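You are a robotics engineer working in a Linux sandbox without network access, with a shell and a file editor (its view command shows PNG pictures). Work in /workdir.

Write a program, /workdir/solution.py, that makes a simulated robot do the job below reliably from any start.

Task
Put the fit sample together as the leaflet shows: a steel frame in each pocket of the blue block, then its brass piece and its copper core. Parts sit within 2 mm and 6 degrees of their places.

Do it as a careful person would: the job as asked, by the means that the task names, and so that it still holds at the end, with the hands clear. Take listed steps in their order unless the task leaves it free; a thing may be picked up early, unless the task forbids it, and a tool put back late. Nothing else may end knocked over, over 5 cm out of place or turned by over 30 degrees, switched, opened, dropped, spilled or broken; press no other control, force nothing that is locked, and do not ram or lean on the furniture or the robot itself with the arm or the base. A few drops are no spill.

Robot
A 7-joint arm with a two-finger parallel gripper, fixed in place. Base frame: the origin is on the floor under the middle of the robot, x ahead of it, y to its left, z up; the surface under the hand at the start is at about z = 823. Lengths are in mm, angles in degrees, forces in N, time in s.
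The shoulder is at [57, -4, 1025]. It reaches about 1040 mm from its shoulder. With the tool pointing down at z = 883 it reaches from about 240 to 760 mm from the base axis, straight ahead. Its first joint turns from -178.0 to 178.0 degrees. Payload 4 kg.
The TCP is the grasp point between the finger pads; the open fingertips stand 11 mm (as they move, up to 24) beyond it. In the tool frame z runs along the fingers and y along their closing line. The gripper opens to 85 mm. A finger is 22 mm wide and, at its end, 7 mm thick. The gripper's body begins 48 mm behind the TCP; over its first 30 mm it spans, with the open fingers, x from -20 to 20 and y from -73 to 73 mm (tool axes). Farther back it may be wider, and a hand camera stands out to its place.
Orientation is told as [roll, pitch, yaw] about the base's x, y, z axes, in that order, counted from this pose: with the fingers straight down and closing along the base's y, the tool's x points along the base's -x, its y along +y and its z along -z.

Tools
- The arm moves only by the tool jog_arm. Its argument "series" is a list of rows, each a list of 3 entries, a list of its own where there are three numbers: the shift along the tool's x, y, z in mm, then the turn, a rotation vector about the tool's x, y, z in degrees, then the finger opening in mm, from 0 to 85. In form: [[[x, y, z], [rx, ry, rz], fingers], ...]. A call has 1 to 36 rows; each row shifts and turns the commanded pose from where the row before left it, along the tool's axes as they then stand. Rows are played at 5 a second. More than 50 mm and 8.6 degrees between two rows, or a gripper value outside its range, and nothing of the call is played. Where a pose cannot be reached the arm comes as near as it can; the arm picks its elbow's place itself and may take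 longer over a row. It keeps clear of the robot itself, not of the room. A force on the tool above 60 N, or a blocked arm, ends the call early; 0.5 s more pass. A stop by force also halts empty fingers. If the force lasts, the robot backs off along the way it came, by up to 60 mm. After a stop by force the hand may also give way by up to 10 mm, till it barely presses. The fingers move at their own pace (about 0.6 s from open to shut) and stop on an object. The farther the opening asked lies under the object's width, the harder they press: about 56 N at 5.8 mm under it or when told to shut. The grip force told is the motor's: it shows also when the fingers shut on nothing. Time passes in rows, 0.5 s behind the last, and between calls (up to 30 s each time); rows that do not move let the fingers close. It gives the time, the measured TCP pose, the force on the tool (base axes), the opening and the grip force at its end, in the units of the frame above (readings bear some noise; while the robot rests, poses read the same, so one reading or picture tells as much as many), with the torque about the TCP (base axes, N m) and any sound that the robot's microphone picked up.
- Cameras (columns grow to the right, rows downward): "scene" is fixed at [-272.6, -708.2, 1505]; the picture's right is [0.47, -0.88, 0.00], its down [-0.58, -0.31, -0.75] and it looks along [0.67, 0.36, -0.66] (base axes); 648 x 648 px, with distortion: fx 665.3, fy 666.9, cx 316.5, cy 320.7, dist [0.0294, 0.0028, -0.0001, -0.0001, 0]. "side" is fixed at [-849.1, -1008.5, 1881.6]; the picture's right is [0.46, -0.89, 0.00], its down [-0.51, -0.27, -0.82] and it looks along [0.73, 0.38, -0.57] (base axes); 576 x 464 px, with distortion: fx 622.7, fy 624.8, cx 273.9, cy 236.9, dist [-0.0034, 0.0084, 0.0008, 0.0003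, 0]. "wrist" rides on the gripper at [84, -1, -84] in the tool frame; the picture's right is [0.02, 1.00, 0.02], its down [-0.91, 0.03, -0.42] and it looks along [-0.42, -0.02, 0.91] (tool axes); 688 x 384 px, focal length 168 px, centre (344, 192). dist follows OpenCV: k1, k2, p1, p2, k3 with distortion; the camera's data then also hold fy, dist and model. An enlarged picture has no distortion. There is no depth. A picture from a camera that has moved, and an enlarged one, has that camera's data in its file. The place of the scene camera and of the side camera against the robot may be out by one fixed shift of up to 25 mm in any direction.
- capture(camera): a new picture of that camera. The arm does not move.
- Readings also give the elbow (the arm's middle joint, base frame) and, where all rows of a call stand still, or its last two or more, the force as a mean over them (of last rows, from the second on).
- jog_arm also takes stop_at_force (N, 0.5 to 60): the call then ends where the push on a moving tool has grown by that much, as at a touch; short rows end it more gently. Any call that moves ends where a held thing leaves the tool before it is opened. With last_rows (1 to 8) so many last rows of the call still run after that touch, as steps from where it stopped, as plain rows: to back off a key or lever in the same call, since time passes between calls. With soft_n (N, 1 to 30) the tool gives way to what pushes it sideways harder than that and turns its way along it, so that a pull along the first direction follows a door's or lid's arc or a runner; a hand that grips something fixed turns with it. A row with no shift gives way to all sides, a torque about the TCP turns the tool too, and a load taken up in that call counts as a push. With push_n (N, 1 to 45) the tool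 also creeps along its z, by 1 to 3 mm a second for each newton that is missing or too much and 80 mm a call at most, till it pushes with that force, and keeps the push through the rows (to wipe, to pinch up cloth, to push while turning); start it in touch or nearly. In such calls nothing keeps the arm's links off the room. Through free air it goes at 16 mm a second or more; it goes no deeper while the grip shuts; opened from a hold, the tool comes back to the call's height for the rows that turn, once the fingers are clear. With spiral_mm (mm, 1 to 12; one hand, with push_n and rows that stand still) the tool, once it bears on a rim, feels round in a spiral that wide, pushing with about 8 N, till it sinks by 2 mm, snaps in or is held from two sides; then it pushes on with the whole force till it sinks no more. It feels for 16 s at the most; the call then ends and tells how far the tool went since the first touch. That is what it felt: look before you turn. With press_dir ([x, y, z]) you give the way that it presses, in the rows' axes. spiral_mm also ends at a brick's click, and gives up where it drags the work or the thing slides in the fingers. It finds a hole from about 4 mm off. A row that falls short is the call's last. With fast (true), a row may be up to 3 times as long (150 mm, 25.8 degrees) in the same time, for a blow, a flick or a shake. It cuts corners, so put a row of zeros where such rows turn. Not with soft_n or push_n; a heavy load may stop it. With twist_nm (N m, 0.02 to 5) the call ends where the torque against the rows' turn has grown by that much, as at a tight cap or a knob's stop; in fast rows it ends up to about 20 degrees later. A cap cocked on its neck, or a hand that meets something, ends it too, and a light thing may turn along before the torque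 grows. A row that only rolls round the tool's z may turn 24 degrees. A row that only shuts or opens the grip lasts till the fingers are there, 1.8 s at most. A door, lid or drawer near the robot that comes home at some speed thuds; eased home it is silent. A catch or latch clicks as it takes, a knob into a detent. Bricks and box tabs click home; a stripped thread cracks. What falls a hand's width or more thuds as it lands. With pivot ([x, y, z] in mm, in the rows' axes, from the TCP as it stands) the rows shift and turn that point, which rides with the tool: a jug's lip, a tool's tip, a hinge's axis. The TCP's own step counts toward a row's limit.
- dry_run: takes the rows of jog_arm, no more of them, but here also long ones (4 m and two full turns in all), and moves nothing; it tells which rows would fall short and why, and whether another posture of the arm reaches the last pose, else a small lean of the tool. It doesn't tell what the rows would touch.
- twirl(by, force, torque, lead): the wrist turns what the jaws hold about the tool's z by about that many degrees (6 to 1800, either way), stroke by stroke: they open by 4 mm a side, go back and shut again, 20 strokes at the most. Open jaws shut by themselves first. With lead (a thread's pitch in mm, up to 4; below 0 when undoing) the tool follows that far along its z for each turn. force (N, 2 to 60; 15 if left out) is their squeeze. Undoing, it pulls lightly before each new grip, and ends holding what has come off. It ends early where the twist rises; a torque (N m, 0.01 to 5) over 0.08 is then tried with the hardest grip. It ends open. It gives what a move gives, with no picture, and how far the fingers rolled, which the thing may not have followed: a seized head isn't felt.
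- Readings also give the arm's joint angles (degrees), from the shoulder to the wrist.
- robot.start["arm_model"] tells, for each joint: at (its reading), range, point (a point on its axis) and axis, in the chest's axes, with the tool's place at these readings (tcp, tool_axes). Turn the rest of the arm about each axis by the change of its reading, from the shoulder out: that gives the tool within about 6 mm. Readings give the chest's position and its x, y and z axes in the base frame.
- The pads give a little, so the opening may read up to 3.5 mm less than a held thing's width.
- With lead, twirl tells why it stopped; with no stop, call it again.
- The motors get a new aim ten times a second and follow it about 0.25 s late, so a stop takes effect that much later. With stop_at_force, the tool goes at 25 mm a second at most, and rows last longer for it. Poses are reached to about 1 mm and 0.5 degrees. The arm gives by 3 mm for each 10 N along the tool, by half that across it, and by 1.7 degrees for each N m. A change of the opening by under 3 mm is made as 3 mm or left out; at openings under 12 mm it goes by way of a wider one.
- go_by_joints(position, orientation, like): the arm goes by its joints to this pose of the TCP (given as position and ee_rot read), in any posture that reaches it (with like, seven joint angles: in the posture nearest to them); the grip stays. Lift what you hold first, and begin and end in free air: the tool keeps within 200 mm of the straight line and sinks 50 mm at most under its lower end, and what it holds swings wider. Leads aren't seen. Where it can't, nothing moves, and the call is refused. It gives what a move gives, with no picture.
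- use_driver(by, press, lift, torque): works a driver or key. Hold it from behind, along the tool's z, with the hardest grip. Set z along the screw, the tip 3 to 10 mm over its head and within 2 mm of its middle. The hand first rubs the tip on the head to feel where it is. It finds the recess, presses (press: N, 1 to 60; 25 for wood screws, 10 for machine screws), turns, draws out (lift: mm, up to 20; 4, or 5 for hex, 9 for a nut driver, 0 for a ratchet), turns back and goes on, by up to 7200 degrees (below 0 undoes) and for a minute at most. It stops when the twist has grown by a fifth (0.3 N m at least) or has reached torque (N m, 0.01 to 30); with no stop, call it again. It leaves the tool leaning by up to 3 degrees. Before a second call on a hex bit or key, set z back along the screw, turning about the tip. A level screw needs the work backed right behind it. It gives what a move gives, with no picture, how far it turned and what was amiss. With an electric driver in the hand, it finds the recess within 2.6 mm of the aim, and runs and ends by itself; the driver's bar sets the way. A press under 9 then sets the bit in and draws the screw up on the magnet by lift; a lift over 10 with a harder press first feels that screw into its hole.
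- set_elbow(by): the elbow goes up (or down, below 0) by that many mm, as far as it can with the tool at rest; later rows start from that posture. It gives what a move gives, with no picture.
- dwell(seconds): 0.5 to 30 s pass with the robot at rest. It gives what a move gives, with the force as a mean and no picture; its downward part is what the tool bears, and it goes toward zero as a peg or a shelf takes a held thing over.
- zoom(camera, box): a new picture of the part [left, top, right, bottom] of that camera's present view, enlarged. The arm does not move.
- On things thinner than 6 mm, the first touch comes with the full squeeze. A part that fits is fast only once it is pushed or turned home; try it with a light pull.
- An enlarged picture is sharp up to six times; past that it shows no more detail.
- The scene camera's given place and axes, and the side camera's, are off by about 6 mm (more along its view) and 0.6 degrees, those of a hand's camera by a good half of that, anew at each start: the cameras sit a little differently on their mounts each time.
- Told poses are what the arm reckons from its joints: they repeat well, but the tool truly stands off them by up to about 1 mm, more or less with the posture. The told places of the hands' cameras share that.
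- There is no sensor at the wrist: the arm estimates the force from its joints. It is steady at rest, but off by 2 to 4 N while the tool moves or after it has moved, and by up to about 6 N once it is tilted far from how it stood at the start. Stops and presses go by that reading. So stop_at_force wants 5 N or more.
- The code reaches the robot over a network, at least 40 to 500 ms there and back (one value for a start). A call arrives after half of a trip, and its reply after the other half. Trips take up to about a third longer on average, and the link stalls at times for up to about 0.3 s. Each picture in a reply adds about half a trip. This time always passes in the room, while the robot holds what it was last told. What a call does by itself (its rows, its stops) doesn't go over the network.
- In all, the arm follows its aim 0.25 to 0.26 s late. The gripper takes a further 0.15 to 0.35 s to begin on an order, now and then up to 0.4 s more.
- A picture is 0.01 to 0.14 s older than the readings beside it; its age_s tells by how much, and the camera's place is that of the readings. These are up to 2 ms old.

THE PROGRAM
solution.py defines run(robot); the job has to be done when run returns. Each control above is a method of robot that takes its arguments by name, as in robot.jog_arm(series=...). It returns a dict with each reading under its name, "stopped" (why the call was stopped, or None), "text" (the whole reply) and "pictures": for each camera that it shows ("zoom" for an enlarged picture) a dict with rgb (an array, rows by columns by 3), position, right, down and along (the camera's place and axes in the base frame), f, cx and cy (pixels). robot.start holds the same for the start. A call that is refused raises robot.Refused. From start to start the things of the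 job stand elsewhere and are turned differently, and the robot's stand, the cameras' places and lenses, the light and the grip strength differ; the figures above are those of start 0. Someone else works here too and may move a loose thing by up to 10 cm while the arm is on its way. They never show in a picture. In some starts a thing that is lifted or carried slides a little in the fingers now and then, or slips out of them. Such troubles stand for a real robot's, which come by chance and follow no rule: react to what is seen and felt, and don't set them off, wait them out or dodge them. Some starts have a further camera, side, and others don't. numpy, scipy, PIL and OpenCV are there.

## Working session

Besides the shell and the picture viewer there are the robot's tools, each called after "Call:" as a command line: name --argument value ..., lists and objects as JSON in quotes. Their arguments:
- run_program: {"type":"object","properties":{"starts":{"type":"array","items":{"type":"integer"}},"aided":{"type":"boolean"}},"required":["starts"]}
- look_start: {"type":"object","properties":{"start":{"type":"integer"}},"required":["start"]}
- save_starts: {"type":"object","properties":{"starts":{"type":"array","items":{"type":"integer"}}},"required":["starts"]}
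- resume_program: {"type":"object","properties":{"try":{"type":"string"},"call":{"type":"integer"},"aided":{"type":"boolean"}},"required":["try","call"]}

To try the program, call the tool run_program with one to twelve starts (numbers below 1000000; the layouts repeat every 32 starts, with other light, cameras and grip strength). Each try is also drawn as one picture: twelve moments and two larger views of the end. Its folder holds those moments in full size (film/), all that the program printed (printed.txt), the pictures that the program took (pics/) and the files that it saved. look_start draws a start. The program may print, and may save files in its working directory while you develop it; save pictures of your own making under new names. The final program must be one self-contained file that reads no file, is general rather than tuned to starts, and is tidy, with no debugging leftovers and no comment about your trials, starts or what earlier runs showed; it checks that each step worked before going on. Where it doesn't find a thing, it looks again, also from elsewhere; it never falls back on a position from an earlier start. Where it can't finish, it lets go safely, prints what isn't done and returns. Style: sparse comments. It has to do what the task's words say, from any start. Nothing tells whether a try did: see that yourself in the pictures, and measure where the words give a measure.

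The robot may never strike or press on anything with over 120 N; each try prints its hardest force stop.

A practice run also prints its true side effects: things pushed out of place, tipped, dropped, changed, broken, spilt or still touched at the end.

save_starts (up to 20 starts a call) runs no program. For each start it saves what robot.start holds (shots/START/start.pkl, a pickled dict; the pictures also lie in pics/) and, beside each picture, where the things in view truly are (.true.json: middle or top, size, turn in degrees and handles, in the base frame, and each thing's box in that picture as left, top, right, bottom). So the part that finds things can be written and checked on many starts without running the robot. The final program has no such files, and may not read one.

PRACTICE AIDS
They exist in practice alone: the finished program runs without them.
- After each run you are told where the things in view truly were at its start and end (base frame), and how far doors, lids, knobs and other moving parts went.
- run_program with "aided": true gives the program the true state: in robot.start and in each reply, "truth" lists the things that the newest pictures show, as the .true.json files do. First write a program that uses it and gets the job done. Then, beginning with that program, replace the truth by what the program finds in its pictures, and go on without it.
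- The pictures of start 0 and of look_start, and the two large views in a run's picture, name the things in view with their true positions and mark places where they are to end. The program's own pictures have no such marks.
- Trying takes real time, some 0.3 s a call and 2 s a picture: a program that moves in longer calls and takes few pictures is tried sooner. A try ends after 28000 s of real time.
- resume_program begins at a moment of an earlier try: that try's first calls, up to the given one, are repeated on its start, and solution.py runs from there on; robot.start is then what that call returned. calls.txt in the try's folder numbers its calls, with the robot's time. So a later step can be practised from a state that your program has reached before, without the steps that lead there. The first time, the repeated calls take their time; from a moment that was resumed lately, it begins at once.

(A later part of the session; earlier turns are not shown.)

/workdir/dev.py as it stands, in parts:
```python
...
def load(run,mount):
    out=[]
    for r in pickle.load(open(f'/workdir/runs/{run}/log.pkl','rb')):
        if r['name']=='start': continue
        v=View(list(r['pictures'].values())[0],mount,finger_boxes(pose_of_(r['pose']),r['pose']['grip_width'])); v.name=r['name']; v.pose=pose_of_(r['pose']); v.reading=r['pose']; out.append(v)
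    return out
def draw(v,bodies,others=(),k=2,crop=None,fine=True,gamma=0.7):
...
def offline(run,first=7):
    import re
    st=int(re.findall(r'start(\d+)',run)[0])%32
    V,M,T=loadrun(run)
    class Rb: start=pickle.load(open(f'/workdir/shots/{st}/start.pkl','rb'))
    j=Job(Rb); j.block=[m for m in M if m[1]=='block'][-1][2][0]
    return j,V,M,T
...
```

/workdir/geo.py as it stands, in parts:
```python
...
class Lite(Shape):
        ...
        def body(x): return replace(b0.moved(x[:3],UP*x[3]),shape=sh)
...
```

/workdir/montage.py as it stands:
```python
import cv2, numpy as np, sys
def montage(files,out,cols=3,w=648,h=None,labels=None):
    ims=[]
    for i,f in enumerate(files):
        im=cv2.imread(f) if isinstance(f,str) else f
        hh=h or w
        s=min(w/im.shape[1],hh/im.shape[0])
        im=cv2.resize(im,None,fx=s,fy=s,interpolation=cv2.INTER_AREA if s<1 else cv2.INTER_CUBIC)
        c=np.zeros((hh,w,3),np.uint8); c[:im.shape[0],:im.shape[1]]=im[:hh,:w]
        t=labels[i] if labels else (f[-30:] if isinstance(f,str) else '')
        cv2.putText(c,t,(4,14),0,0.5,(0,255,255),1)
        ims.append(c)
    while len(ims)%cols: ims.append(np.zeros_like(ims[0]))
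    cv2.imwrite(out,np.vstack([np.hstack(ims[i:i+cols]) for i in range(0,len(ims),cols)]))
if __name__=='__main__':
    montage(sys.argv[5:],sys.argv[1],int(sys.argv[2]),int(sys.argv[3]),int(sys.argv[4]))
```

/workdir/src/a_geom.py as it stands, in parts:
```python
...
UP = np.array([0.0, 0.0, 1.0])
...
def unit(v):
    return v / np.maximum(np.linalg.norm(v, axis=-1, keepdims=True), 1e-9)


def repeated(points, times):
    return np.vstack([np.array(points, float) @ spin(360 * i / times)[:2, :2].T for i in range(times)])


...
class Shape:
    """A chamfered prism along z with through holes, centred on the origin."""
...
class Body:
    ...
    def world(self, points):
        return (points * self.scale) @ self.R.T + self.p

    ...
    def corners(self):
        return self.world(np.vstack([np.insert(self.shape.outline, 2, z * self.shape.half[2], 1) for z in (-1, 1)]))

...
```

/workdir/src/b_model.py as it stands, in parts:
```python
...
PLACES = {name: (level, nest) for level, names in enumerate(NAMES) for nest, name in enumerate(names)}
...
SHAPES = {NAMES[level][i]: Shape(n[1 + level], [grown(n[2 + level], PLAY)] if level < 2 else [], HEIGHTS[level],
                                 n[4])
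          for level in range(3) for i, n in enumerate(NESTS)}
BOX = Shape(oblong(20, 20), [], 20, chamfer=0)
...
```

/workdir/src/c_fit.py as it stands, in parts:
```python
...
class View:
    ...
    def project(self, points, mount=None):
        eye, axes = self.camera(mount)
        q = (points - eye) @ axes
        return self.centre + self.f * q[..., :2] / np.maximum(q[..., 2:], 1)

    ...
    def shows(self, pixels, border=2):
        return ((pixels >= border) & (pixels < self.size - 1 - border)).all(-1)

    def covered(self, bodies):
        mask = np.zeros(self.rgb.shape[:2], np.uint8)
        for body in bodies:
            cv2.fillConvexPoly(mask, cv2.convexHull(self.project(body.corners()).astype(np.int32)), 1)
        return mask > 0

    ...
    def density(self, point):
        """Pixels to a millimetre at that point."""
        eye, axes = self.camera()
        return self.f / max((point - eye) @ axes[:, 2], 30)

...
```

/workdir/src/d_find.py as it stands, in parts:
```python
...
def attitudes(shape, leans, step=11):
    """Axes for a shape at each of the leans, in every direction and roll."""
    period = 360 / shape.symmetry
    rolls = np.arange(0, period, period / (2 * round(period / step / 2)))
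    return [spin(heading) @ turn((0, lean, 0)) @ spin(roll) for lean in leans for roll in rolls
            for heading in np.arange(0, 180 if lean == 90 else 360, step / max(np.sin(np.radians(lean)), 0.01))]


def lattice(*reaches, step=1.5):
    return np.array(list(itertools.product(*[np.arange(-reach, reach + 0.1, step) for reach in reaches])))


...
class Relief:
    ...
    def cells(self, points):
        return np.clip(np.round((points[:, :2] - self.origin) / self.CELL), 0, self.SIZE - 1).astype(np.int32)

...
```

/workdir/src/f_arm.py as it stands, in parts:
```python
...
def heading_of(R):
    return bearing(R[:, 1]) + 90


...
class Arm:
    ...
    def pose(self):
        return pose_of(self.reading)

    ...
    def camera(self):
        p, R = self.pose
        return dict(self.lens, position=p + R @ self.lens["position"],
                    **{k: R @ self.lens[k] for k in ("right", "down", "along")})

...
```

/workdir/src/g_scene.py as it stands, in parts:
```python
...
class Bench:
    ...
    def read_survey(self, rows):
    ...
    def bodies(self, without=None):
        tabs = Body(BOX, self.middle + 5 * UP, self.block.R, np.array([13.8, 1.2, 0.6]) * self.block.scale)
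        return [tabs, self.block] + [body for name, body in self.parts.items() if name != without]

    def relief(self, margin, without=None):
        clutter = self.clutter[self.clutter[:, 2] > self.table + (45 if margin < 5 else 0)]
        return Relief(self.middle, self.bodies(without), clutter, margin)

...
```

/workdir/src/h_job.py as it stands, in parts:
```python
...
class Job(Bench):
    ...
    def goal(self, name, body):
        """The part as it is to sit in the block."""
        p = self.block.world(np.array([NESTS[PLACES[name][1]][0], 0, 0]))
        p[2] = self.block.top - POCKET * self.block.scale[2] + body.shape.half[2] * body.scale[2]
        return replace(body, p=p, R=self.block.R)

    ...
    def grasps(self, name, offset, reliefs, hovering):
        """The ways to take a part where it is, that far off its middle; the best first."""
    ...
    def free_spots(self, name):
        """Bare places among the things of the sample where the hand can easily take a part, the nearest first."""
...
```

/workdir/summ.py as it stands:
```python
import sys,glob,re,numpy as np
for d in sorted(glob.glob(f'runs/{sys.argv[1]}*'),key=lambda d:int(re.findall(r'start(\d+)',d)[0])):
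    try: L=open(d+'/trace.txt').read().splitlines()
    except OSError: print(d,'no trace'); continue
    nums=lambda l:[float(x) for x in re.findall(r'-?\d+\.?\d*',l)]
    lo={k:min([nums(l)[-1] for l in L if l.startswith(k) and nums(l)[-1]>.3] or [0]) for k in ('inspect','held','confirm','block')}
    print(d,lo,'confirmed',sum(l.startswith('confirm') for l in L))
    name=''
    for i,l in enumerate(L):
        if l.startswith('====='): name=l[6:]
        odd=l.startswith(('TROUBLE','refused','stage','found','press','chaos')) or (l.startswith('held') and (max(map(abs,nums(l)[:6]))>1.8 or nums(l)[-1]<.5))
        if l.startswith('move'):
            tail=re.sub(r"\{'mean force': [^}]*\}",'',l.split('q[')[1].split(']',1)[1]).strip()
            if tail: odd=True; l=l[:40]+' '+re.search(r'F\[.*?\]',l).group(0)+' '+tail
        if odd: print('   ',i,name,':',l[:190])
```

Call:
run_program --starts '[52,64,66,67,68,71,76,79,82,84,86,92]' --aided true

```text
start 52: the program ran to its end; ended at 481 s after 345 calls; force stops 0; side effects: none; picture: runs/021_start52/film.png
truly, at the start (base frame, mm): square frame middle [403.0, -509.0, 692.0], turned 58.0 degrees; cross piece middle [516.0, -398.0, 697.0], turned 6.0 degrees; square core middle [125.0, -409.0, 703.0], turned 175.0 degrees; hexagon frame middle [204.0, -278.0, 692.0], turned 71.0 degrees; splined piece middle [249.0, -584.0, 697.0], turned 43.0 degrees; hexagon core middle [282.0, -549.0, 703.0], turned 105.0 degrees; oblong frame middle [346.0, -466.0, 692.0], turned -79.0 degrees; waisted piece middle [117.0, -559.0, 697.0], turned -130.0 degrees; oblong core middle [-1.0, -372.0, 703.0], turned 80.0 degrees
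truly, at the end (base frame, mm): square frame middle [327.0, -361.0, 701.0], turned -142.0 degrees; cross piece middle [326.0, -361.0, 707.0], turned -52.0 degrees; square core middle [327.0, -361.0, 712.0], turned 128.0 degrees; hexagon frame middle [274.0, -402.0, 701.0], turned 98.0 degrees; splined piece middle [274.0, -402.0, 707.0], turned 98.0 degrees; hexagon core middle [274.0, -402.0, 712.0], turned 98.0 degrees; oblong frame middle [223.0, -441.0, 701.0], turned -142.0 degrees; waisted piece middle [223.0, -441.0, 707.0], turned -142.0 degrees; oblong core middle [223.0, -441.0, 712.0], turned 38.0 degrees; leaflet middle [454.0, -672.0, 793.0], turned -143.0 degrees; wire basket middle [572.0, -138.0, 766.0], turned -61.0 degrees
All nine parts are seen in their places.

start 64: the program ran to its end; ended at 410 s after 309 calls; force stops 0; side effects: none; picture: runs/021_start64/film.png
truly, at the start (base frame, mm): square frame middle [463.0, -451.0, 838.0], turned 135.0 degrees; cross piece middle [297.0, -672.0, 844.0], turned 43.0 degrees; square core middle [622.0, -147.0, 851.0], turned 44.0 degrees; hexagon frame middle [162.0, -481.0, 838.0], turned 143.0 degrees; splined piece middle [499.0, -286.0, 844.0], turned -52.0 degrees; hexagon core middle [259.0, -575.0, 851.0], turned 160.0 degrees; oblong frame middle [357.0, -303.0, 838.0], turned -136.0 degrees; waisted piece middle [31.0, -520.0, 844.0], turned -153.0 degrees; oblong core middle [453.0, -515.0, 851.0], turned -97.0 degrees; filter carton middle [448.0, -105.0, 902.0], turned -143.0 degrees
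truly, at the end (base frame, mm): square frame middle [428.0, -353.0, 849.0], turned 131.0 degrees; cross piece middle [429.0, -354.0, 855.0], turned 41.0 degrees; square core middle [429.0, -354.0, 862.0], turned 41.0 degrees; hexagon frame middle [371.0, -403.0, 849.0], turned 161.0 degrees; splined piece middle [371.0, -402.0, 855.0], turned -79.0 degrees; hexagon core middle [371.0, -402.0, 862.0], turned 161.0 degrees; oblong frame middle [315.0, -451.0, 849.0], turned -139.0 degrees; waisted piece middle [315.0, -451.0, 855.0], turned -139.0 degrees; oblong core middle [315.0, -451.0, 862.0], turned -140.0 degrees; filter carton middle [448.0, -105.0, 902.0], turned -143.0 degrees; leaflet middle [700.0, -592.0, 966.0], turned -131.0 degrees
All nine parts are seen in their places.

start 66: the program ran to its end; ended at 570 s after 321 calls; force stops 0; side effects: none; picture: runs/021_start66/film.png
truly, at the start (base frame, mm): square frame middle [556.0, -352.0, 627.0], turned -148.0 degrees; cross piece middle [390.0, -585.0, 632.0], turned -139.0 degrees; square core middle [359.0, -512.0, 637.0], turned 32.0 degrees; hexagon frame middle [514.0, -159.0, 627.0], turned 16.0 degrees; splined piece middle [124.0, -424.0, 632.0], turned -74.0 degrees; hexagon core middle [600.0, -62.0, 637.0], turned -27.0 degrees; oblong frame middle [273.0, -252.0, 627.0], turned 142.0 degrees; waisted piece middle [478.0, -377.0, 632.0], turned -70.0 degrees; oblong core middle [536.0, -260.0, 637.0], turned 168.0 degrees; large round billet middle [218.0, -622.0, 683.0], turned 162.0 degrees; way oil bottle middle [388.0, -55.0, 708.0], turned 106.0 degrees
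truly, at the end (base frame, mm): square frame middle [430.0, -233.0, 635.0], turned 144.0 degrees; cross piece middle [430.0, -234.0, 640.0], turned -126.0 degrees; square core middle [430.0, -234.0, 645.0], turned 54.0 degrees; hexagon frame middle [390.0, -288.0, 635.0], turned -6.0 degrees; splined piece middle [389.0, -288.0, 640.0], turned -6.0 degrees; hexagon core middle [389.0, -288.0, 645.0], turned -6.0 degrees; oblong frame middle [350.0, -342.0, 635.0], turned 54.0 degrees; waisted piece middle [351.0, -342.0, 640.0], turned -126.0 degrees; oblong core middle [351.0, -341.0, 645.0], turned -126.0 degrees; way oil bottle middle [388.0, -55.0, 708.0], turned 106.0 degrees; leaflet middle [648.0, -504.0, 731.0], turned -134.0 degrees; filter carton middle [486.0, 96.0, 688.0], turned -81.0 degrees; large round billet middle [218.0, -622.0, 683.0], turned 162.0 degrees
All nine parts are seen in their places.

start 67: the program ran to its end; ended at 663 s after 434 calls; force stops 0; side effects: none; picture: runs/021_start67/film.png
truly, at the start (base frame, mm): square frame middle [295.0, -568.0, 646.0], turned 4.0 degrees; cross piece middle [495.0, -472.0, 651.0], turned 145.0 degrees; square core middle [625.0, -225.0, 657.0], turned -171.0 degrees; hexagon frame middle [566.0, -436.0, 646.0], turned 161.0 degrees; splined piece middle [628.0, -330.0, 651.0], turned 67.0 degrees; hexagon core middle [323.0, -347.0, 657.0], turned -46.0 degrees; oblong frame middle [371.0, -542.0, 646.0], turned -146.0 degrees; waisted piece middle [492.0, -549.0, 651.0], turned -100.0 degrees; oblong core middle [366.0, -333.0, 657.0], turned 105.0 degrees
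truly, at the end (base frame, mm): square frame middle [481.0, -351.0, 655.0], turned 45.0 degrees; cross piece middle [481.0, -350.0, 660.0], turned 135.0 degrees; square core middle [481.0, -350.0, 665.0], turned -135.0 degrees; hexagon frame middle [431.0, -400.0, 655.0], turned -135.0 degrees; splined piece middle [432.0, -400.0, 660.0], turned 45.0 degrees; hexagon core middle [431.0, -400.0, 665.0], turned -75.0 degrees; oblong frame middle [384.0, -448.0, 655.0], turned -135.0 degrees; waisted piece middle [384.0, -448.0, 660.0], turned 45.0 degrees; oblong core middle [384.0, -448.0, 665.0], turned 45.0 degrees; large round billet middle [201.0, -430.0, 700.0], turned -157.0 degrees; leaflet middle [617.0, -664.0, 744.0], turned -129.0 degrees
All nine parts are seen in their places.

start 68: the program ran to its end; ended at 1356 s after 665 calls; force stops 0; side effects: nest square core was dropped, not set down; picture: runs/021_start68/film.png
truly, at the start (base frame, mm): square frame middle [152.0, -782.0, 668.0], turned 137.0 degrees; cross piece middle [488.0, -371.0, 673.0], turned -125.0 degrees; square core middle [224.0, -614.0, 679.0], turned 62.0 degrees; hexagon frame middle [539.0, -539.0, 668.0], turned 58.0 degrees; splined piece middle [597.0, -187.0, 673.0], turned 99.0 degrees; hexagon core middle [393.0, -693.0, 679.0], turned -17.0 degrees; oblong frame middle [134.0, -528.0, 668.0], turned 128.0 degrees; waisted piece middle [105.0, -614.0, 673.0], turned 122.0 degrees; oblong core middle [254.0, -504.0, 679.0], turned 57.0 degrees; mixing beaker middle [291.0, -296.0, 717.0], turned -20.0 degrees
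truly, at the end (base frame, mm): square frame middle [426.0, -495.0, 677.0], turned 43.0 degrees; cross piece middle [426.0, -495.0, 682.0], turned -137.0 degrees; square core middle [257.0, -635.0, 667.0], turned 50.0 degrees; hexagon frame middle [372.0, -546.0, 677.0], turned 43.0 degrees; splined piece middle [373.0, -546.0, 682.0], turned 43.0 degrees; hexagon core middle [373.0, -547.0, 687.0], turned -17.0 degrees; oblong frame middle [320.0, -596.0, 677.0], turned -137.0 degrees; waisted piece middle [320.0, -596.0, 682.0], turned -137.0 degrees; oblong core middle [320.0, -596.0, 687.0], turned 43.0 degrees; mixing beaker middle [291.0, -296.0, 717.0], turned -20.0 degrees; leaflet middle [566.0, -851.0, 778.0], turned -153.0 degrees
Stopped: a step of the leaflet could not be finished.
Not done, not seen in place: square core.

start 71: the program ran to its end; ended at 472 s after 343 calls; force stops 0; side effects: none; picture: runs/021_start71/film.png
truly, at the start (base frame, mm): square frame middle [402.0, -601.0, 759.0], turned -118.0 degrees; cross piece middle [536.0, -308.0, 765.0], turned 101.0 degrees; square core middle [505.0, -556.0, 771.0], turned 175.0 degrees; hexagon frame middle [342.0, -683.0, 759.0], turned 35.0 degrees; splined piece middle [479.0, -415.0, 765.0], turned -27.0 degrees; hexagon core middle [168.0, -514.0, 771.0], turned -9.0 degrees; oblong frame middle [377.0, -248.0, 759.0], turned -109.0 degrees; waisted piece middle [544.0, -221.0, 765.0], turned -59.0 degrees; oblong core middle [543.0, -161.0, 771.0], turned 30.0 degrees; leaflet middle [641.0, -638.0, 874.0], turned -130.0 degrees
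truly, at the end (base frame, mm): square frame middle [436.0, -339.0, 769.0], turned -34.0 degrees; cross piece middle [436.0, -339.0, 775.0], turned 56.0 degrees; square core middle [437.0, -339.0, 781.0], turned 146.0 degrees; hexagon frame middle [398.0, -396.0, 769.0], turned 56.0 degrees; splined piece middle [398.0, -396.0, 775.0], turned -4.0 degrees; hexagon core middle [398.0, -396.0, 781.0], turned -4.0 degrees; oblong frame middle [361.0, -451.0, 769.0], turned -124.0 degrees; waisted piece middle [361.0, -451.0, 775.0], turned -124.0 degrees; oblong core middle [361.0, -451.0, 781.0], turned 56.0 degrees; leaflet middle [641.0, -638.0, 874.0], turned -130.0 degrees
All nine parts are seen in their places.

start 76: the program ran to its end; ended at 419 s after 318 calls; force stops 0; side effects: none; picture: runs/021_start76/film.png
truly, at the start (base frame, mm): square frame middle [256.0, -342.0, 920.0], turned 118.0 degrees; cross piece middle [516.0, -272.0, 927.0], turned -80.0 degrees; square core middle [569.0, -368.0, 934.0], turned 5.0 degrees; hexagon frame middle [66.0, -486.0, 920.0], turned -31.0 degrees; splined piece middle [374.0, -651.0, 927.0], turned -109.0 degrees; hexagon core middle [598.0, -419.0, 934.0], turned -177.0 degrees; oblong frame middle [454.0, -89.0, 920.0], turned 60.0 degrees; waisted piece middle [591.0, -303.0, 927.0], turned 115.0 degrees; oblong core middle [470.0, -474.0, 934.0], turned -72.0 degrees
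truly, at the end (base frame, mm): square frame middle [446.0, -336.0, 932.0], turned 133.0 degrees; cross piece middle [446.0, -336.0, 939.0], turned -137.0 degrees; square core middle [447.0, -336.0, 947.0], turned 43.0 degrees; hexagon frame middle [389.0, -390.0, 932.0], turned -16.0 degrees; splined piece middle [389.0, -390.0, 939.0], turned -76.0 degrees; hexagon core middle [388.0, -390.0, 947.0], turned 164.0 degrees; oblong frame middle [332.0, -443.0, 932.0], turned 43.0 degrees; waisted piece middle [332.0, -442.0, 939.0], turned 43.0 degrees; oblong core middle [333.0, -442.0, 947.0], turned -137.0 degrees; leaflet middle [590.0, -696.0, 1065.0], turned -138.0 degrees; filter carton middle [709.0, -109.0, 983.0], turned -75.0 degrees
All nine parts are seen in their places.

start 79: the program ran to its end; ended at 579 s after 339 calls; force stops 0; side effects: none; picture: runs/021_start79/film.png
truly, at the start (base frame, mm): square frame middle [347.0, -7.0, 693.0], turned -101.0 degrees; cross piece middle [686.0, -313.0, 698.0], turned -9.0 degrees; square core middle [533.0, -283.0, 704.0], turned 95.0 degrees; hexagon frame middle [694.0, -120.0, 693.0], turned 136.0 degrees; splined piece middle [419.0, -266.0, 698.0], turned -139.0 degrees; hexagon core middle [619.0, -344.0, 704.0], turned 146.0 degrees; oblong frame middle [359.0, -454.0, 693.0], turned -168.0 degrees; waisted piece middle [417.0, 64.0, 698.0], turned -174.0 degrees; oblong core middle [703.0, 158.0, 704.0], turned 26.0 degrees
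truly, at the end (base frame, mm): square frame middle [522.0, -39.0, 702.0], turned -98.0 degrees; cross piece middle [521.0, -39.0, 707.0], turned 82.0 degrees; square core middle [521.0, -39.0, 713.0], turned 82.0 degrees; hexagon frame middle [512.0, -110.0, 702.0], turned 82.0 degrees; splined piece middle [511.0, -110.0, 707.0], turned -98.0 degrees; hexagon core middle [512.0, -110.0, 713.0], turned 142.0 degrees; oblong frame middle [502.0, -179.0, 702.0], turned -98.0 degrees; waisted piece middle [502.0, -179.0, 707.0], turned 82.0 degrees; oblong core middle [502.0, -179.0, 713.0], turned -98.0 degrees; leaflet middle [893.0, -104.0, 796.0], turned -102.0 degrees
All nine parts are seen in their places.

start 82: the program ran to its end; ended at 450 s after 317 calls; force stops 0; side effects: none; picture: runs/021_start82/film.png
truly, at the start (base frame, mm): square frame middle [607.0, -409.0, 715.0], turned -125.0 degrees; cross piece middle [495.0, -489.0, 721.0], turned -156.0 degrees; square core middle [437.0, -574.0, 727.0], turned -45.0 degrees; hexagon frame middle [318.0, -612.0, 715.0], turned 93.0 degrees; splined piece middle [549.0, -111.0, 721.0], turned 134.0 degrees; hexagon core middle [384.0, -240.0, 727.0], turned -88.0 degrees; oblong frame middle [232.0, -253.0, 715.0], turned 149.0 degrees; waisted piece middle [360.0, -178.0, 721.0], turned -170.0 degrees; oblong core middle [548.0, 1.0, 727.0], turned 36.0 degrees
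truly, at the end (base frame, mm): square frame middle [473.0, -256.0, 725.0], turned -128.0 degrees; cross piece middle [473.0, -256.0, 730.0], turned -128.0 degrees; square core middle [473.0, -256.0, 736.0], turned -38.0 degrees; hexagon frame middle [428.0, -314.0, 725.0], turned 113.0 degrees; splined piece middle [428.0, -315.0, 730.0], turned 113.0 degrees; hexagon core middle [428.0, -314.0, 736.0], turned -68.0 degrees; oblong frame middle [384.0, -372.0, 725.0], turned -127.0 degrees; waisted piece middle [384.0, -372.0, 730.0], turned -127.0 degrees; oblong core middle [384.0, -373.0, 736.0], turned 53.0 degrees; leaflet middle [705.0, -581.0, 831.0], turned -131.0 degrees
All nine parts are seen in their places.

start 84: the program ran to its end; ended at 774 s after 441 calls; force stops 0; side effects: none; picture: runs/021_start84/film.png
truly, at the start (base frame, mm): square frame middle [403.0, -509.0, 692.0], turned 58.0 degrees; cross piece middle [516.0, -398.0, 697.0], turned 6.0 degrees; square core middle [125.0, -409.0, 703.0], turned 175.0 degrees; hexagon frame middle [204.0, -278.0, 692.0], turned 71.0 degrees; splined piece middle [249.0, -584.0, 697.0], turned 43.0 degrees; hexagon core middle [282.0, -549.0, 703.0], turned 105.0 degrees; oblong frame middle [346.0, -466.0, 692.0], turned -79.0 degrees; waisted piece middle [117.0, -559.0, 697.0], turned -130.0 degrees; oblong core middle [-1.0, -372.0, 703.0], turned 80.0 degrees; leaflet middle [454.0, -672.0, 793.0], turned -143.0 degrees; wire basket middle [572.0, -138.0, 766.0], turned -61.0 degrees
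truly, at the end (base frame, mm): square frame middle [327.0, -361.0, 701.0], turned -142.0 degrees; cross piece middle [326.0, -361.0, 707.0], turned -52.0 degrees; square core middle [327.0, -361.0, 712.0], turned 128.0 degrees; hexagon frame middle [274.0, -402.0, 701.0], turned 98.0 degrees; splined piece middle [274.0, -401.0, 707.0], turned 98.0 degrees; hexagon core middle [274.0, -401.0, 712.0], turned 98.0 degrees; oblong frame middle [222.0, -441.0, 701.0], turned -143.0 degrees; waisted piece middle [223.0, -441.0, 707.0], turned -143.0 degrees; oblong core middle [223.0, -441.0, 712.0], turned 38.0 degrees; leaflet middle [454.0, -672.0, 793.0], turned -143.0 degrees; wire basket middle [572.0, -138.0, 766.0], turned -61.0 degrees
All nine parts are seen in their places.

start 86: the program ran to its end; ended at 456 s after 322 calls; force stops 0; side effects: none; picture: runs/021_start86/film.png
truly, at the start (base frame, mm): square frame middle [623.0, -275.0, 696.0], turned 131.0 degrees; cross piece middle [465.0, -760.0, 702.0], turned -121.0 degrees; square core middle [365.0, -535.0, 707.0], turned 75.0 degrees; hexagon frame middle [682.0, -49.0, 696.0], turned 169.0 degrees; splined piece middle [331.0, -376.0, 702.0], turned 91.0 degrees; hexagon core middle [402.0, -600.0, 707.0], turned 149.0 degrees; oblong frame middle [549.0, -483.0, 696.0], turned -45.0 degrees; waisted piece middle [812.0, -226.0, 702.0], turned -53.0 degrees; oblong core middle [476.0, -149.0, 707.0], turned 81.0 degrees
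truly, at the end (base frame, mm): square frame middle [531.0, -327.0, 705.0], turned 146.0 degrees; cross piece middle [531.0, -326.0, 711.0], turned -124.0 degrees; square core middle [531.0, -326.0, 717.0], turned 56.0 degrees; hexagon frame middle [487.0, -391.0, 705.0], turned 116.0 degrees; splined piece middle [487.0, -392.0, 711.0], turned 116.0 degrees; hexagon core middle [486.0, -391.0, 717.0], turned 115.0 degrees; oblong frame middle [444.0, -454.0, 705.0], turned -124.0 degrees; waisted piece middle [444.0, -454.0, 711.0], turned -124.0 degrees; oblong core middle [444.0, -454.0, 717.0], turned 57.0 degrees
All nine parts are seen in their places.

start 92: the program did not end by itself; ended at 278 s after 179 calls; force stops 0; side effects: none; picture: runs/021_start92/film.png
truly, at the start (base frame, mm): square frame middle [623.0, -641.0, 683.0], turned 9.0 degrees; cross piece middle [698.0, -314.0, 689.0], turned 121.0 degrees; square core middle [611.0, -430.0, 694.0], turned 173.0 degrees; hexagon frame middle [541.0, -722.0, 683.0], turned 51.0 degrees; splined piece middle [519.0, -292.0, 689.0], turned -116.0 degrees; hexagon core middle [372.0, -508.0, 694.0], turned 54.0 degrees; oblong frame middle [462.0, -585.0, 683.0], turned -155.0 degrees; waisted piece middle [584.0, -480.0, 689.0], turned -134.0 degrees; oblong core middle [270.0, -455.0, 694.0], turned 10.0 degrees; large round billet middle [347.0, -308.0, 739.0], turned -80.0 degrees
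truly, at the end (base frame, mm): square frame middle [587.0, -371.0, 692.0], turned 47.0 degrees; cross piece middle [698.0, -314.0, 689.0], turned 121.0 degrees; square core middle [611.0, -430.0, 694.0], turned 173.0 degrees; hexagon frame middle [536.0, -426.0, 692.0], turned 107.0 degrees; splined piece middle [519.0, -292.0, 689.0], turned -116.0 degrees; hexagon core middle [372.0, -508.0, 694.0], turned 54.0 degrees; oblong frame middle [458.0, -555.0, 688.0], turned -124.0 degrees; waisted piece middle [584.0, -480.0, 689.0], turned -134.0 degrees; oblong core middle [270.0, -455.0, 694.0], turned 10.0 degrees; large round billet middle [347.0, -308.0, 739.0], turned -80.0 degrees; cutting gel tub middle [758.0, -463.0, 726.0], turned 56.0 degrees
```

```bash
cd /workdir && python summ.py 021 | cut -c1-200; ls -la runs/021_start92; cat runs/021_start92/printed.txt; tail -8 runs/021_start92/calls.txt | cut -c1-250; free -m
```

```text
runs/021_start52 {'inspect': 0.78, 'held': 0.67, 'confirm': 0.73, 'block': 0.75} confirmed 18
    170 hexagon frame : move [ 206.8  -283.44  749.3 ] [-0.1   0 F[0.7, 0.8, 0.7] the held thing left the tool; the commanded pose is now the measured one
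    172 hexagon frame : TROUBLE Trouble('the hexagon frame is not where it should be')
    199 hexagon frame : found hexagon frame 0.63 (array([ 219.13, -279.45,  691.46]), 0.17648119290952183, -0.9255522142088921, True)
    490 square core : held [-0.27  0.09  1.96] [ 0.1   0.3  -0.05] 0.77
runs/021_start64 {'inspect': 0.73, 'held': 0.69, 'confirm': 0.72, 'block': 0.77} confirmed 18
    332 splined piece : held [-0.15  0.12  1.97] [ 0.14 -0.07 -0.03] 0.80
runs/021_start66 {'inspect': 0.77, 'held': 0.68, 'confirm': 0.74, 'block': 0.72} confirmed 18
runs/021_start67 {'inspect': 0.8, 'held': 0.71, 'confirm': 0.75, 'block': 0.7} confirmed 18
    160 square frame : found cross piece 0.72 (array([ 495.54, -470.33,  650.09]), 1.6967656261461141, -1.016217449824694, True)
    291 oblong frame : move [ 384.3  -447.62  703.4 ] [ -4.2  - F[0.7, -0.2, -0.6] the held thing left the tool; the commanded pose is now the measured one
    293 oblong frame : TROUBLE Trouble('the oblong frame is not where it should be')
    320 oblong frame : found oblong frame 0.74 (array([ 377.03, -539.02,  644.7 ]), 1.2438492578808402, -1.4216660115935156, True)
    395 cross piece : held [0.15 0.15 3.97] [-0.22  0.31  0.03] 0.81
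    492 waisted piece : move [ 491.96 -547.04  690.18] [ 0.24 -0 F[-0.2, 2.0, 1.8] stopped in row 3: the held thing left the tool; the commanded pose is now the measured one {'stopped in row 3': 'the 
    494 waisted piece : TROUBLE Trouble('the waisted piece is not where it should be')
    521 waisted piece : found waisted piece 0.60 (array([ 493.7 , -547.87,  649.39]), 0.5435871760678073, -1.4516707842592496, True)
runs/021_start68 {'inspect': 0.74, 'held': 0.7, 'confirm': 0.76, 'block': 0.7} confirmed 8
    169 hexagon frame : move [ 374.18 -550.02  744.7 ] [87.72 -8 F[-2.0, 0.7, -0.1] the held thing left the tool; the commanded pose is now the measured one
    171 hexagon frame : TROUBLE Trouble('the hexagon frame is not where it should be')
    199 hexagon frame : found hexagon frame 0.62 (array([ 490.93, -557.39,  667.43]), 0.8728786487438063, -0.6120268694271545, True)
    391 splined piece : move [ 372.6  -547.    712.32] [-0.6   0 F[-2.1, 1.0, -3.5] stopped in row 4: the force on the tool changed by as much as was asked; the commanded pose now lies on the row's li
    423 splined piece : move [ 372.5  -546.9   712.29] [ 0.   -0 F[-2.9, 0.4, 0.0] stopped in row 4: the force on the tool changed by as much as was asked; the commanded pose now lies on the row's lin
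    427 splined piece : move [ 372.7 -546.3  723.7] [ -1.3   0.8 F[-1.1, 0.2, -2.1] stopped in row 4: it sank and bears again, or is held from two sides; the commanded pose is now the measured one
    465 waisted piece : held [-0.57  0.36  3.42] [-0.18  0.6  -0.24] 0.79
    510 square core : move [ 225.19 -618.43  762.2 ] [ 0.31 -0 F[-0.3, 0.7, -3.8] the held thing left the tool; the commanded pose is now the measured one
    512 square core : TROUBLE Trouble('the square core is not where it should be')
    539 square core : found square core 0.82 (array([ 256.99, -635.69,  667.49]), 89.07109628084292, 0.09053568030935821, True)
    540 square core : TROUBLE Trouble('the square core is not where it should be')
    565 square core : found square core 0.89 (array([ 257.07, -635.79,  668.16]), 89.40051660887762, 0.8451377294082931, True)
    566 square core : TROUBLE Trouble('the square core is not where it should be')
    593 square core : found square core 0.87 (array([ 257.16, -635.69,  667.6 ]), 89.7047847068129, 0.40801491925776645, True)
    594 square core : TROUBLE Trouble('the square core is not where it should be')
    620 square core : found square core 0.77 (array([ 257.13, -635.55,  667.16]), 89.8610565808829, 0.035768178283660745, True)
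    621 square core : TROUBLE Trouble('the square core is not where it should be')
    648 hexagon core : found square core 0.86 (array([ 257.04, -635.91,  668.1 ]), 89.56204881769624, 0.8870855248305816, True)
    755 square core : TROUBLE Trouble('the square core is not where it should be')
    783 square core : found square core 0.84 (array([ 256.95, -635.67,  667.55]), 89.57516278071914, 0.33136980551989836, True)
    784 square core : TROUBLE Trouble('the square core is not where it should be')
    811 square core : found square core 0.80 (array([ 257.  , -635.83,  667.27]), 89.40183371612505, 0.012532445348938381, True)
    812 square core : TROUBLE Trouble('the square core is not where it should be')
    839 square core : found square core 0.88 (array([ 257.23, -635.89,  668.18]), 89.24113755004369, 0.8194627283187401, True)
    840 square core : TROUBLE Trouble('the square core is not where it should be')
    867 square core : found square core 0.87 (array([ 256.91, -635.72,  667.79]), 89.6323686699915, 0.5936290714431607, True)
    868 square core : TROUBLE Trouble('the square core is not where it should be')
    895 square core : found square core 0.84 (array([ 256.99, -635.8 ,  667.55]), 89.56972737421825, 0.3414879335915657, True)
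    896 square core : TROUBLE Trouble('the square core is not where it should be')
    924 square core : found square core 0.86 (array([ 257.1 , -635.87,  668.04]), 89.08339825113917, 0.619809798674396, True)
    925 square core : TROUBLE Trouble('the square core is not where it should be')
    953 square core : found square core 0.84 (array([ 257.14, -635.77,  667.64]), 89.64275692519713, 0.46427084542176544, True)
    954 square core : TROUBLE Trouble('the square core is not where it should be')
    981 square core : found square core 0.85 (array([ 257.03, -635.77,  667.76]), 89.70190172552763, 0.5695138205118155, True)
    982 square core : TROUBLE Trouble('the square core is not where it should be')
    1009 square core : found square core 0.88 (array([ 257.02, -635.63,  667.89]), 89.64854610020939, 0.7094798427522164, True)
    1010 square core : TROUBLE Trouble('the square core is not where it should be')
runs/021_start71 {'inspect': 0.78, 'held': 0.78, 'confirm': 0.75, 'block': 0.74} confirmed 18
    524 oblong core : move [ 363.93 -455.54  873.8 ] [146.77 1 F[-2.4, -1.6, -1.3] the held thing left the tool; the commanded pose is now the measured one
    526 oblong core : TROUBLE Trouble('the oblong core is not where it should be')
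    553 oblong core : found oblong core 0.80 (array([ 521.29, -247.24,  771.03]), 0.3654049462406854, 0.5733589171053382, True)
    577 oblong core : held [ 0.09 -0.17 13.72] [ 0.51 -2.8  -0.07] 0.84
    583 oblong core : held [ 0.64  0.09 -0.03] [0.01 2.6  0.02] 0.88
runs/021_start76 {'inspect': 0.7, 'held': 0.69, 'confirm': 0.66, 'block': 0.76} confirmed 18
runs/021_start79 {'inspect': 0.78, 'held': 0.72, 'confirm': 0.74, 'block': 0.77} confirmed 18
    100 square frame : TROUBLE Trouble('the square frame is not where it should be')
    125 square frame : found square frame 0.75 (array([360.1 ,  44.13, 691.86]), 0.37871555273656105, -0.8533212889940387, True)
runs/021_start82 {'inspect': 0.78, 'held': 0.63, 'confirm': 0.7, 'block': 0.67} confirmed 18
runs/021_start84 {'inspect': 0.75, 'held': 0.71, 'confirm': 0.73, 'block': 0.77} confirmed 18
    120 square frame : held [-0.03 -0.07  3.25] [-0.09  0.62  0.07] 0.87
    270 cross piece : move [ 327.18 -361.05  769.45] [ 45.82 - F[-0.3, -0.4, -2.0] the held thing left the tool; the commanded pose is now the measured one
    272 cross piece : TROUBLE Trouble('the cross piece is not where it should be')
    299 cross piece : found cross piece 0.75 (array([ 396.46, -386.47,  697.57]), 0.954365043301006, 0.023047536165790916, True)
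    306 cross piece : TROUBLE Trouble('the cross piece is not where it should be')
    331 cross piece : found cross piece 0.73 (array([ 444.98, -416.95,  696.93]), 0.6725217603130306, -0.4958944478516969, True)
    409 splined piece : held [-0.09 -0.28  3.94] [-0.22 -0.28  0.18] 0.84
    457 waisted piece : move [ 222.2  -441.31  769.79] [-19.6  - F[1.1, -0.9, -2.7] the held thing left the tool; the commanded pose is now the measured one
    459 waisted piece : TROUBLE Trouble('the waisted piece is not where it should be')
    486 waisted piece : found waisted piece 0.70 (array([ 203.28, -523.62,  697.46]), 0.047791936873731775, 0.21677149274103158, True)
    506 waisted piece : move [ 224.28 -445.94  774.9 ] [-1.18 -7 F[1.2, 0.0, -2.1] the held thing left the tool; the commanded pose is now the measured one
    508 waisted piece : TROUBLE Trouble('the waisted piece is not where it should be')
    535 waisted piece : found waisted piece 0.69 (array([ 166.54, -543.87,  694.93]), 89.9442743550021, 0.03844807529128502, True)
runs/021_start86 {'inspect': 0.77, 'held': 0.69, 'confirm': 0.7, 'block': 0.73} confirmed 18
runs/021_start92 no trace
total 1264
drwxr-xr-x  4 agent agent    4096 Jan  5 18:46 .
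drwxr-xr-x 91 agent agent    4096 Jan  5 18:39 ..
-rw-r--r--  1 agent agent    3563 Jan  1  1970 calls.txt
drwxr-xr-x  2 agent agent    4096 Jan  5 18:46 film
-rw-r--r--  1 agent agent 1193862 Jan  1  1970 film.png
drwxr-xr-x  2 agent agent    4096 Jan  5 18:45 pics
-rw-r--r--  1 agent agent       0 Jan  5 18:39 printed.txt
-rw-r--r--  1 agent agent   74466 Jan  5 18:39 solution.py
172 259.5 s go_by_joints
173 259.5 s zoom
174 266.0 s go_by_joints
175 266.1 s zoom
176 270.8 s go_by_joints
177 270.9 s zoom
178 277.7 s go_by_joints
179 277.8 s zoom
               total        used        free      shared  buff/cache   available
Mem:            3983         368        3154          13         695        3614
Swap:              0           0           0
```

```bash
cd /workdir && cat > t17.py <<'E'
from dev import *
def rebuild(run):
    j,V,M,T=offline(run)
    L=pickle.load(open(f'runs/{run}/log.pkl','rb'))
    k=[i for i,tag,_ in M if tag=='block'][0]+1
    m2=V[0].mount.copy(); V[0].mount[:]=L[k+1]['mount']; b2=j.block; j.block=[m for m in M if m[1]=='block'][0][2][0]
    j.read_survey([V[k:k+8],V[k+8:k+16],V[k+16:k+25]])
    j.block=b2; V[0].mount[:]=m2; j.arm.mount[:]=m2
    j.area = cv2.convexHull(np.float32(np.vstack([body.corners()[:, :2] for body in j.bodies()])))
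    return j,V,M,T
if __name__=='__main__':
    j,V,M,T=rebuild('021_start68')
    i,_,(b,)=[m for m in M if m[1]=='found'][-1]
    j.arm.reading=V[i].reading
    for n in PLACES:
        if n!='square core': j.parts[n]=j.goal(n,j.parts[n]); j.seated.add(n)
    j.parts['square core']=b
    name='square core'; reliefs=(j.relief(2,name),j.relief(7,name))
    for off in (0,6,-6,12,-12):
        G=j.grasps(name,off,reliefs,False); print(off,len(G),[(round(heading_of(g.pose[1])),round(g.cost)) for g in G[:10]])
    print(len(j.free_spots(name)))
    r=reliefs[0]; c=r.cells(b.p[None])[0]
    im=cv2.applyColorMap(np.clip((r.heights-j.table)*4,0,255).astype('u1'),cv2.COLORMAP_TURBO)
    for q in r.cells(b.world(b.shape.coarse[0])): im[q[1],q[0]]=255
    im=cv2.resize(im[c[1]-60:c[1]+60,c[0]-100:c[0]+100][::-1],(688,384),interpolation=cv2.INTER_NEAREST)
    montage([draw(v,[b]+j.bodies(name)[:1],k=1,fine=False) for v in V[i-2:i+1]]+[im],'my/m.png',2,688,384)
E
python t17.py
```

```text
0 0 []
6 0 []
-6 0 []
12 13 [(230, 25), (230, 30), (230, 30), (230, 34), (230, 36), (230, 42), (230, 47), (230, 50), (230, 53), (230, 59)]
-12 7 [(50, 35), (50, 38), (50, 41), (50, 42), (50, 44), (50, 48), (50, 64)]
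99
```

View /workdir/my/m.png

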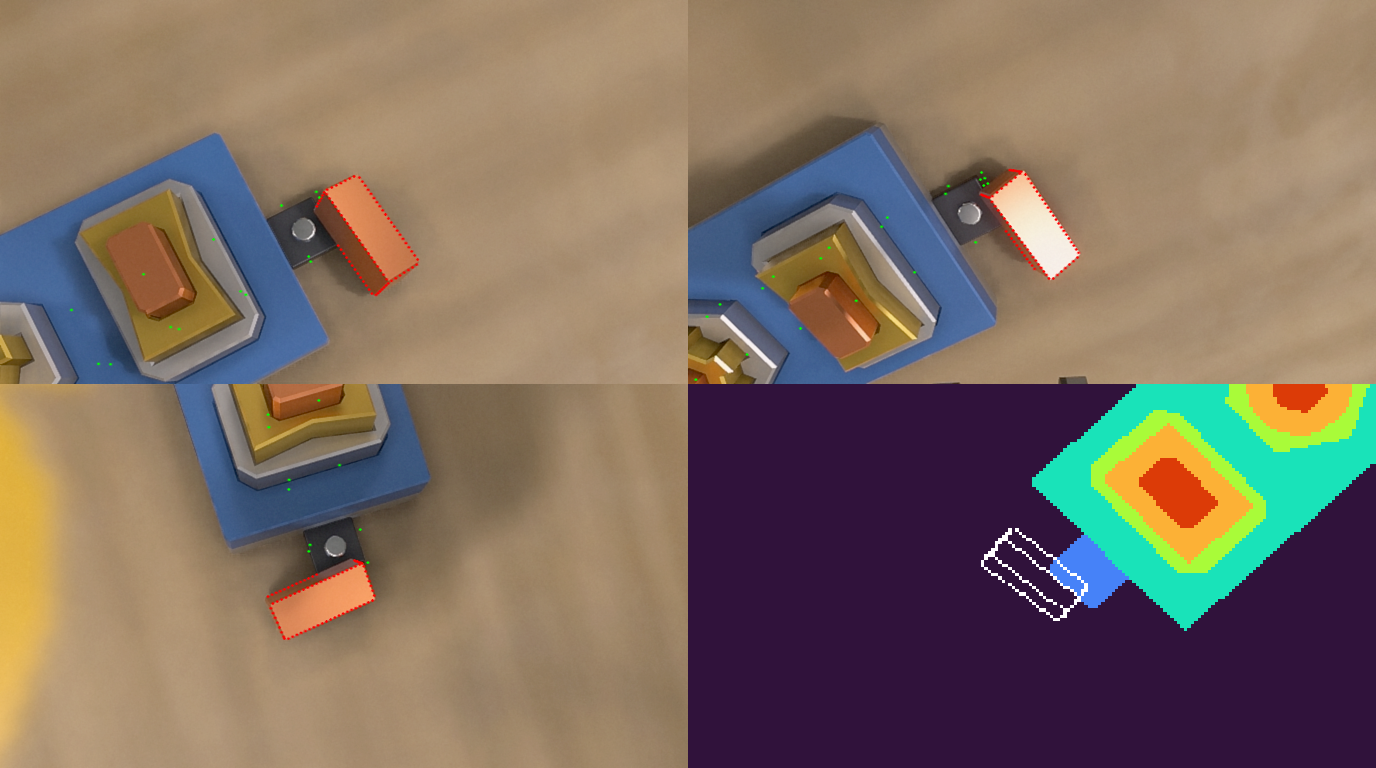

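```bash
cd /workdir && cat > t18.py <<'E'
from dev import *
import resource
print([(n,len(attitudes(s,range(11,85,11)))*len(lattice(*[9 + 1.5 * int(s.radius / 3)]*2,18))*8>>20) for n,s in SHAPES.items()],'MB')
ims=[]
for run in ('021_start68','021_start76','021_start64'):
    j,V,M,T=offline(run); b=j.block; print(b.scale)
    k=[i for i,tag,_ in M if tag=='block'][1]
    for sgn in (-1,1):
        c=b.world(np.array([sgn*125,0,0])); c[2]=j.table
        vs=[v for v in V if v.shows(v.project(c),60) and not v.covered(v.fingers)[tuple(v.project(c).astype(int)[::-1])] and (v.camera()[0]-c)@b.R[:,0]*sgn>-5]
        vs=sorted(vs,key=lambda v:-v.density(c)*(1.02-unit(v.camera()[0]-c)[2]))[:2]
        plate=Body(BOX,c+UP*2*b.scale[2],b.R,np.array([1,1.1,.2])*b.scale)
        head=Body(Shape(repeated([(5,0)],12),[],4,chamfer=0,step=.8),c+UP*6*b.scale[2],b.R,b.scale)
        ims+=[cv2.resize(draw(v,[plate,head],k=4,crop=22),(400,400)) for v in vs]
montage(ims,'my/m.png',4,400,400)
E
python t18.py
```

```text
[('square frame', 280), ('hexagon frame', 186), ('oblong frame', 626), ('cross piece', 166), ('splined piece', 107), ('waisted piece', 498), ('square core', 100), ('hexagon core', 61), ('oblong core', 242)] MB
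[0.98 0.98 0.88]
[1.05 1.05 1.22]
[1.   1.   1.12]
```

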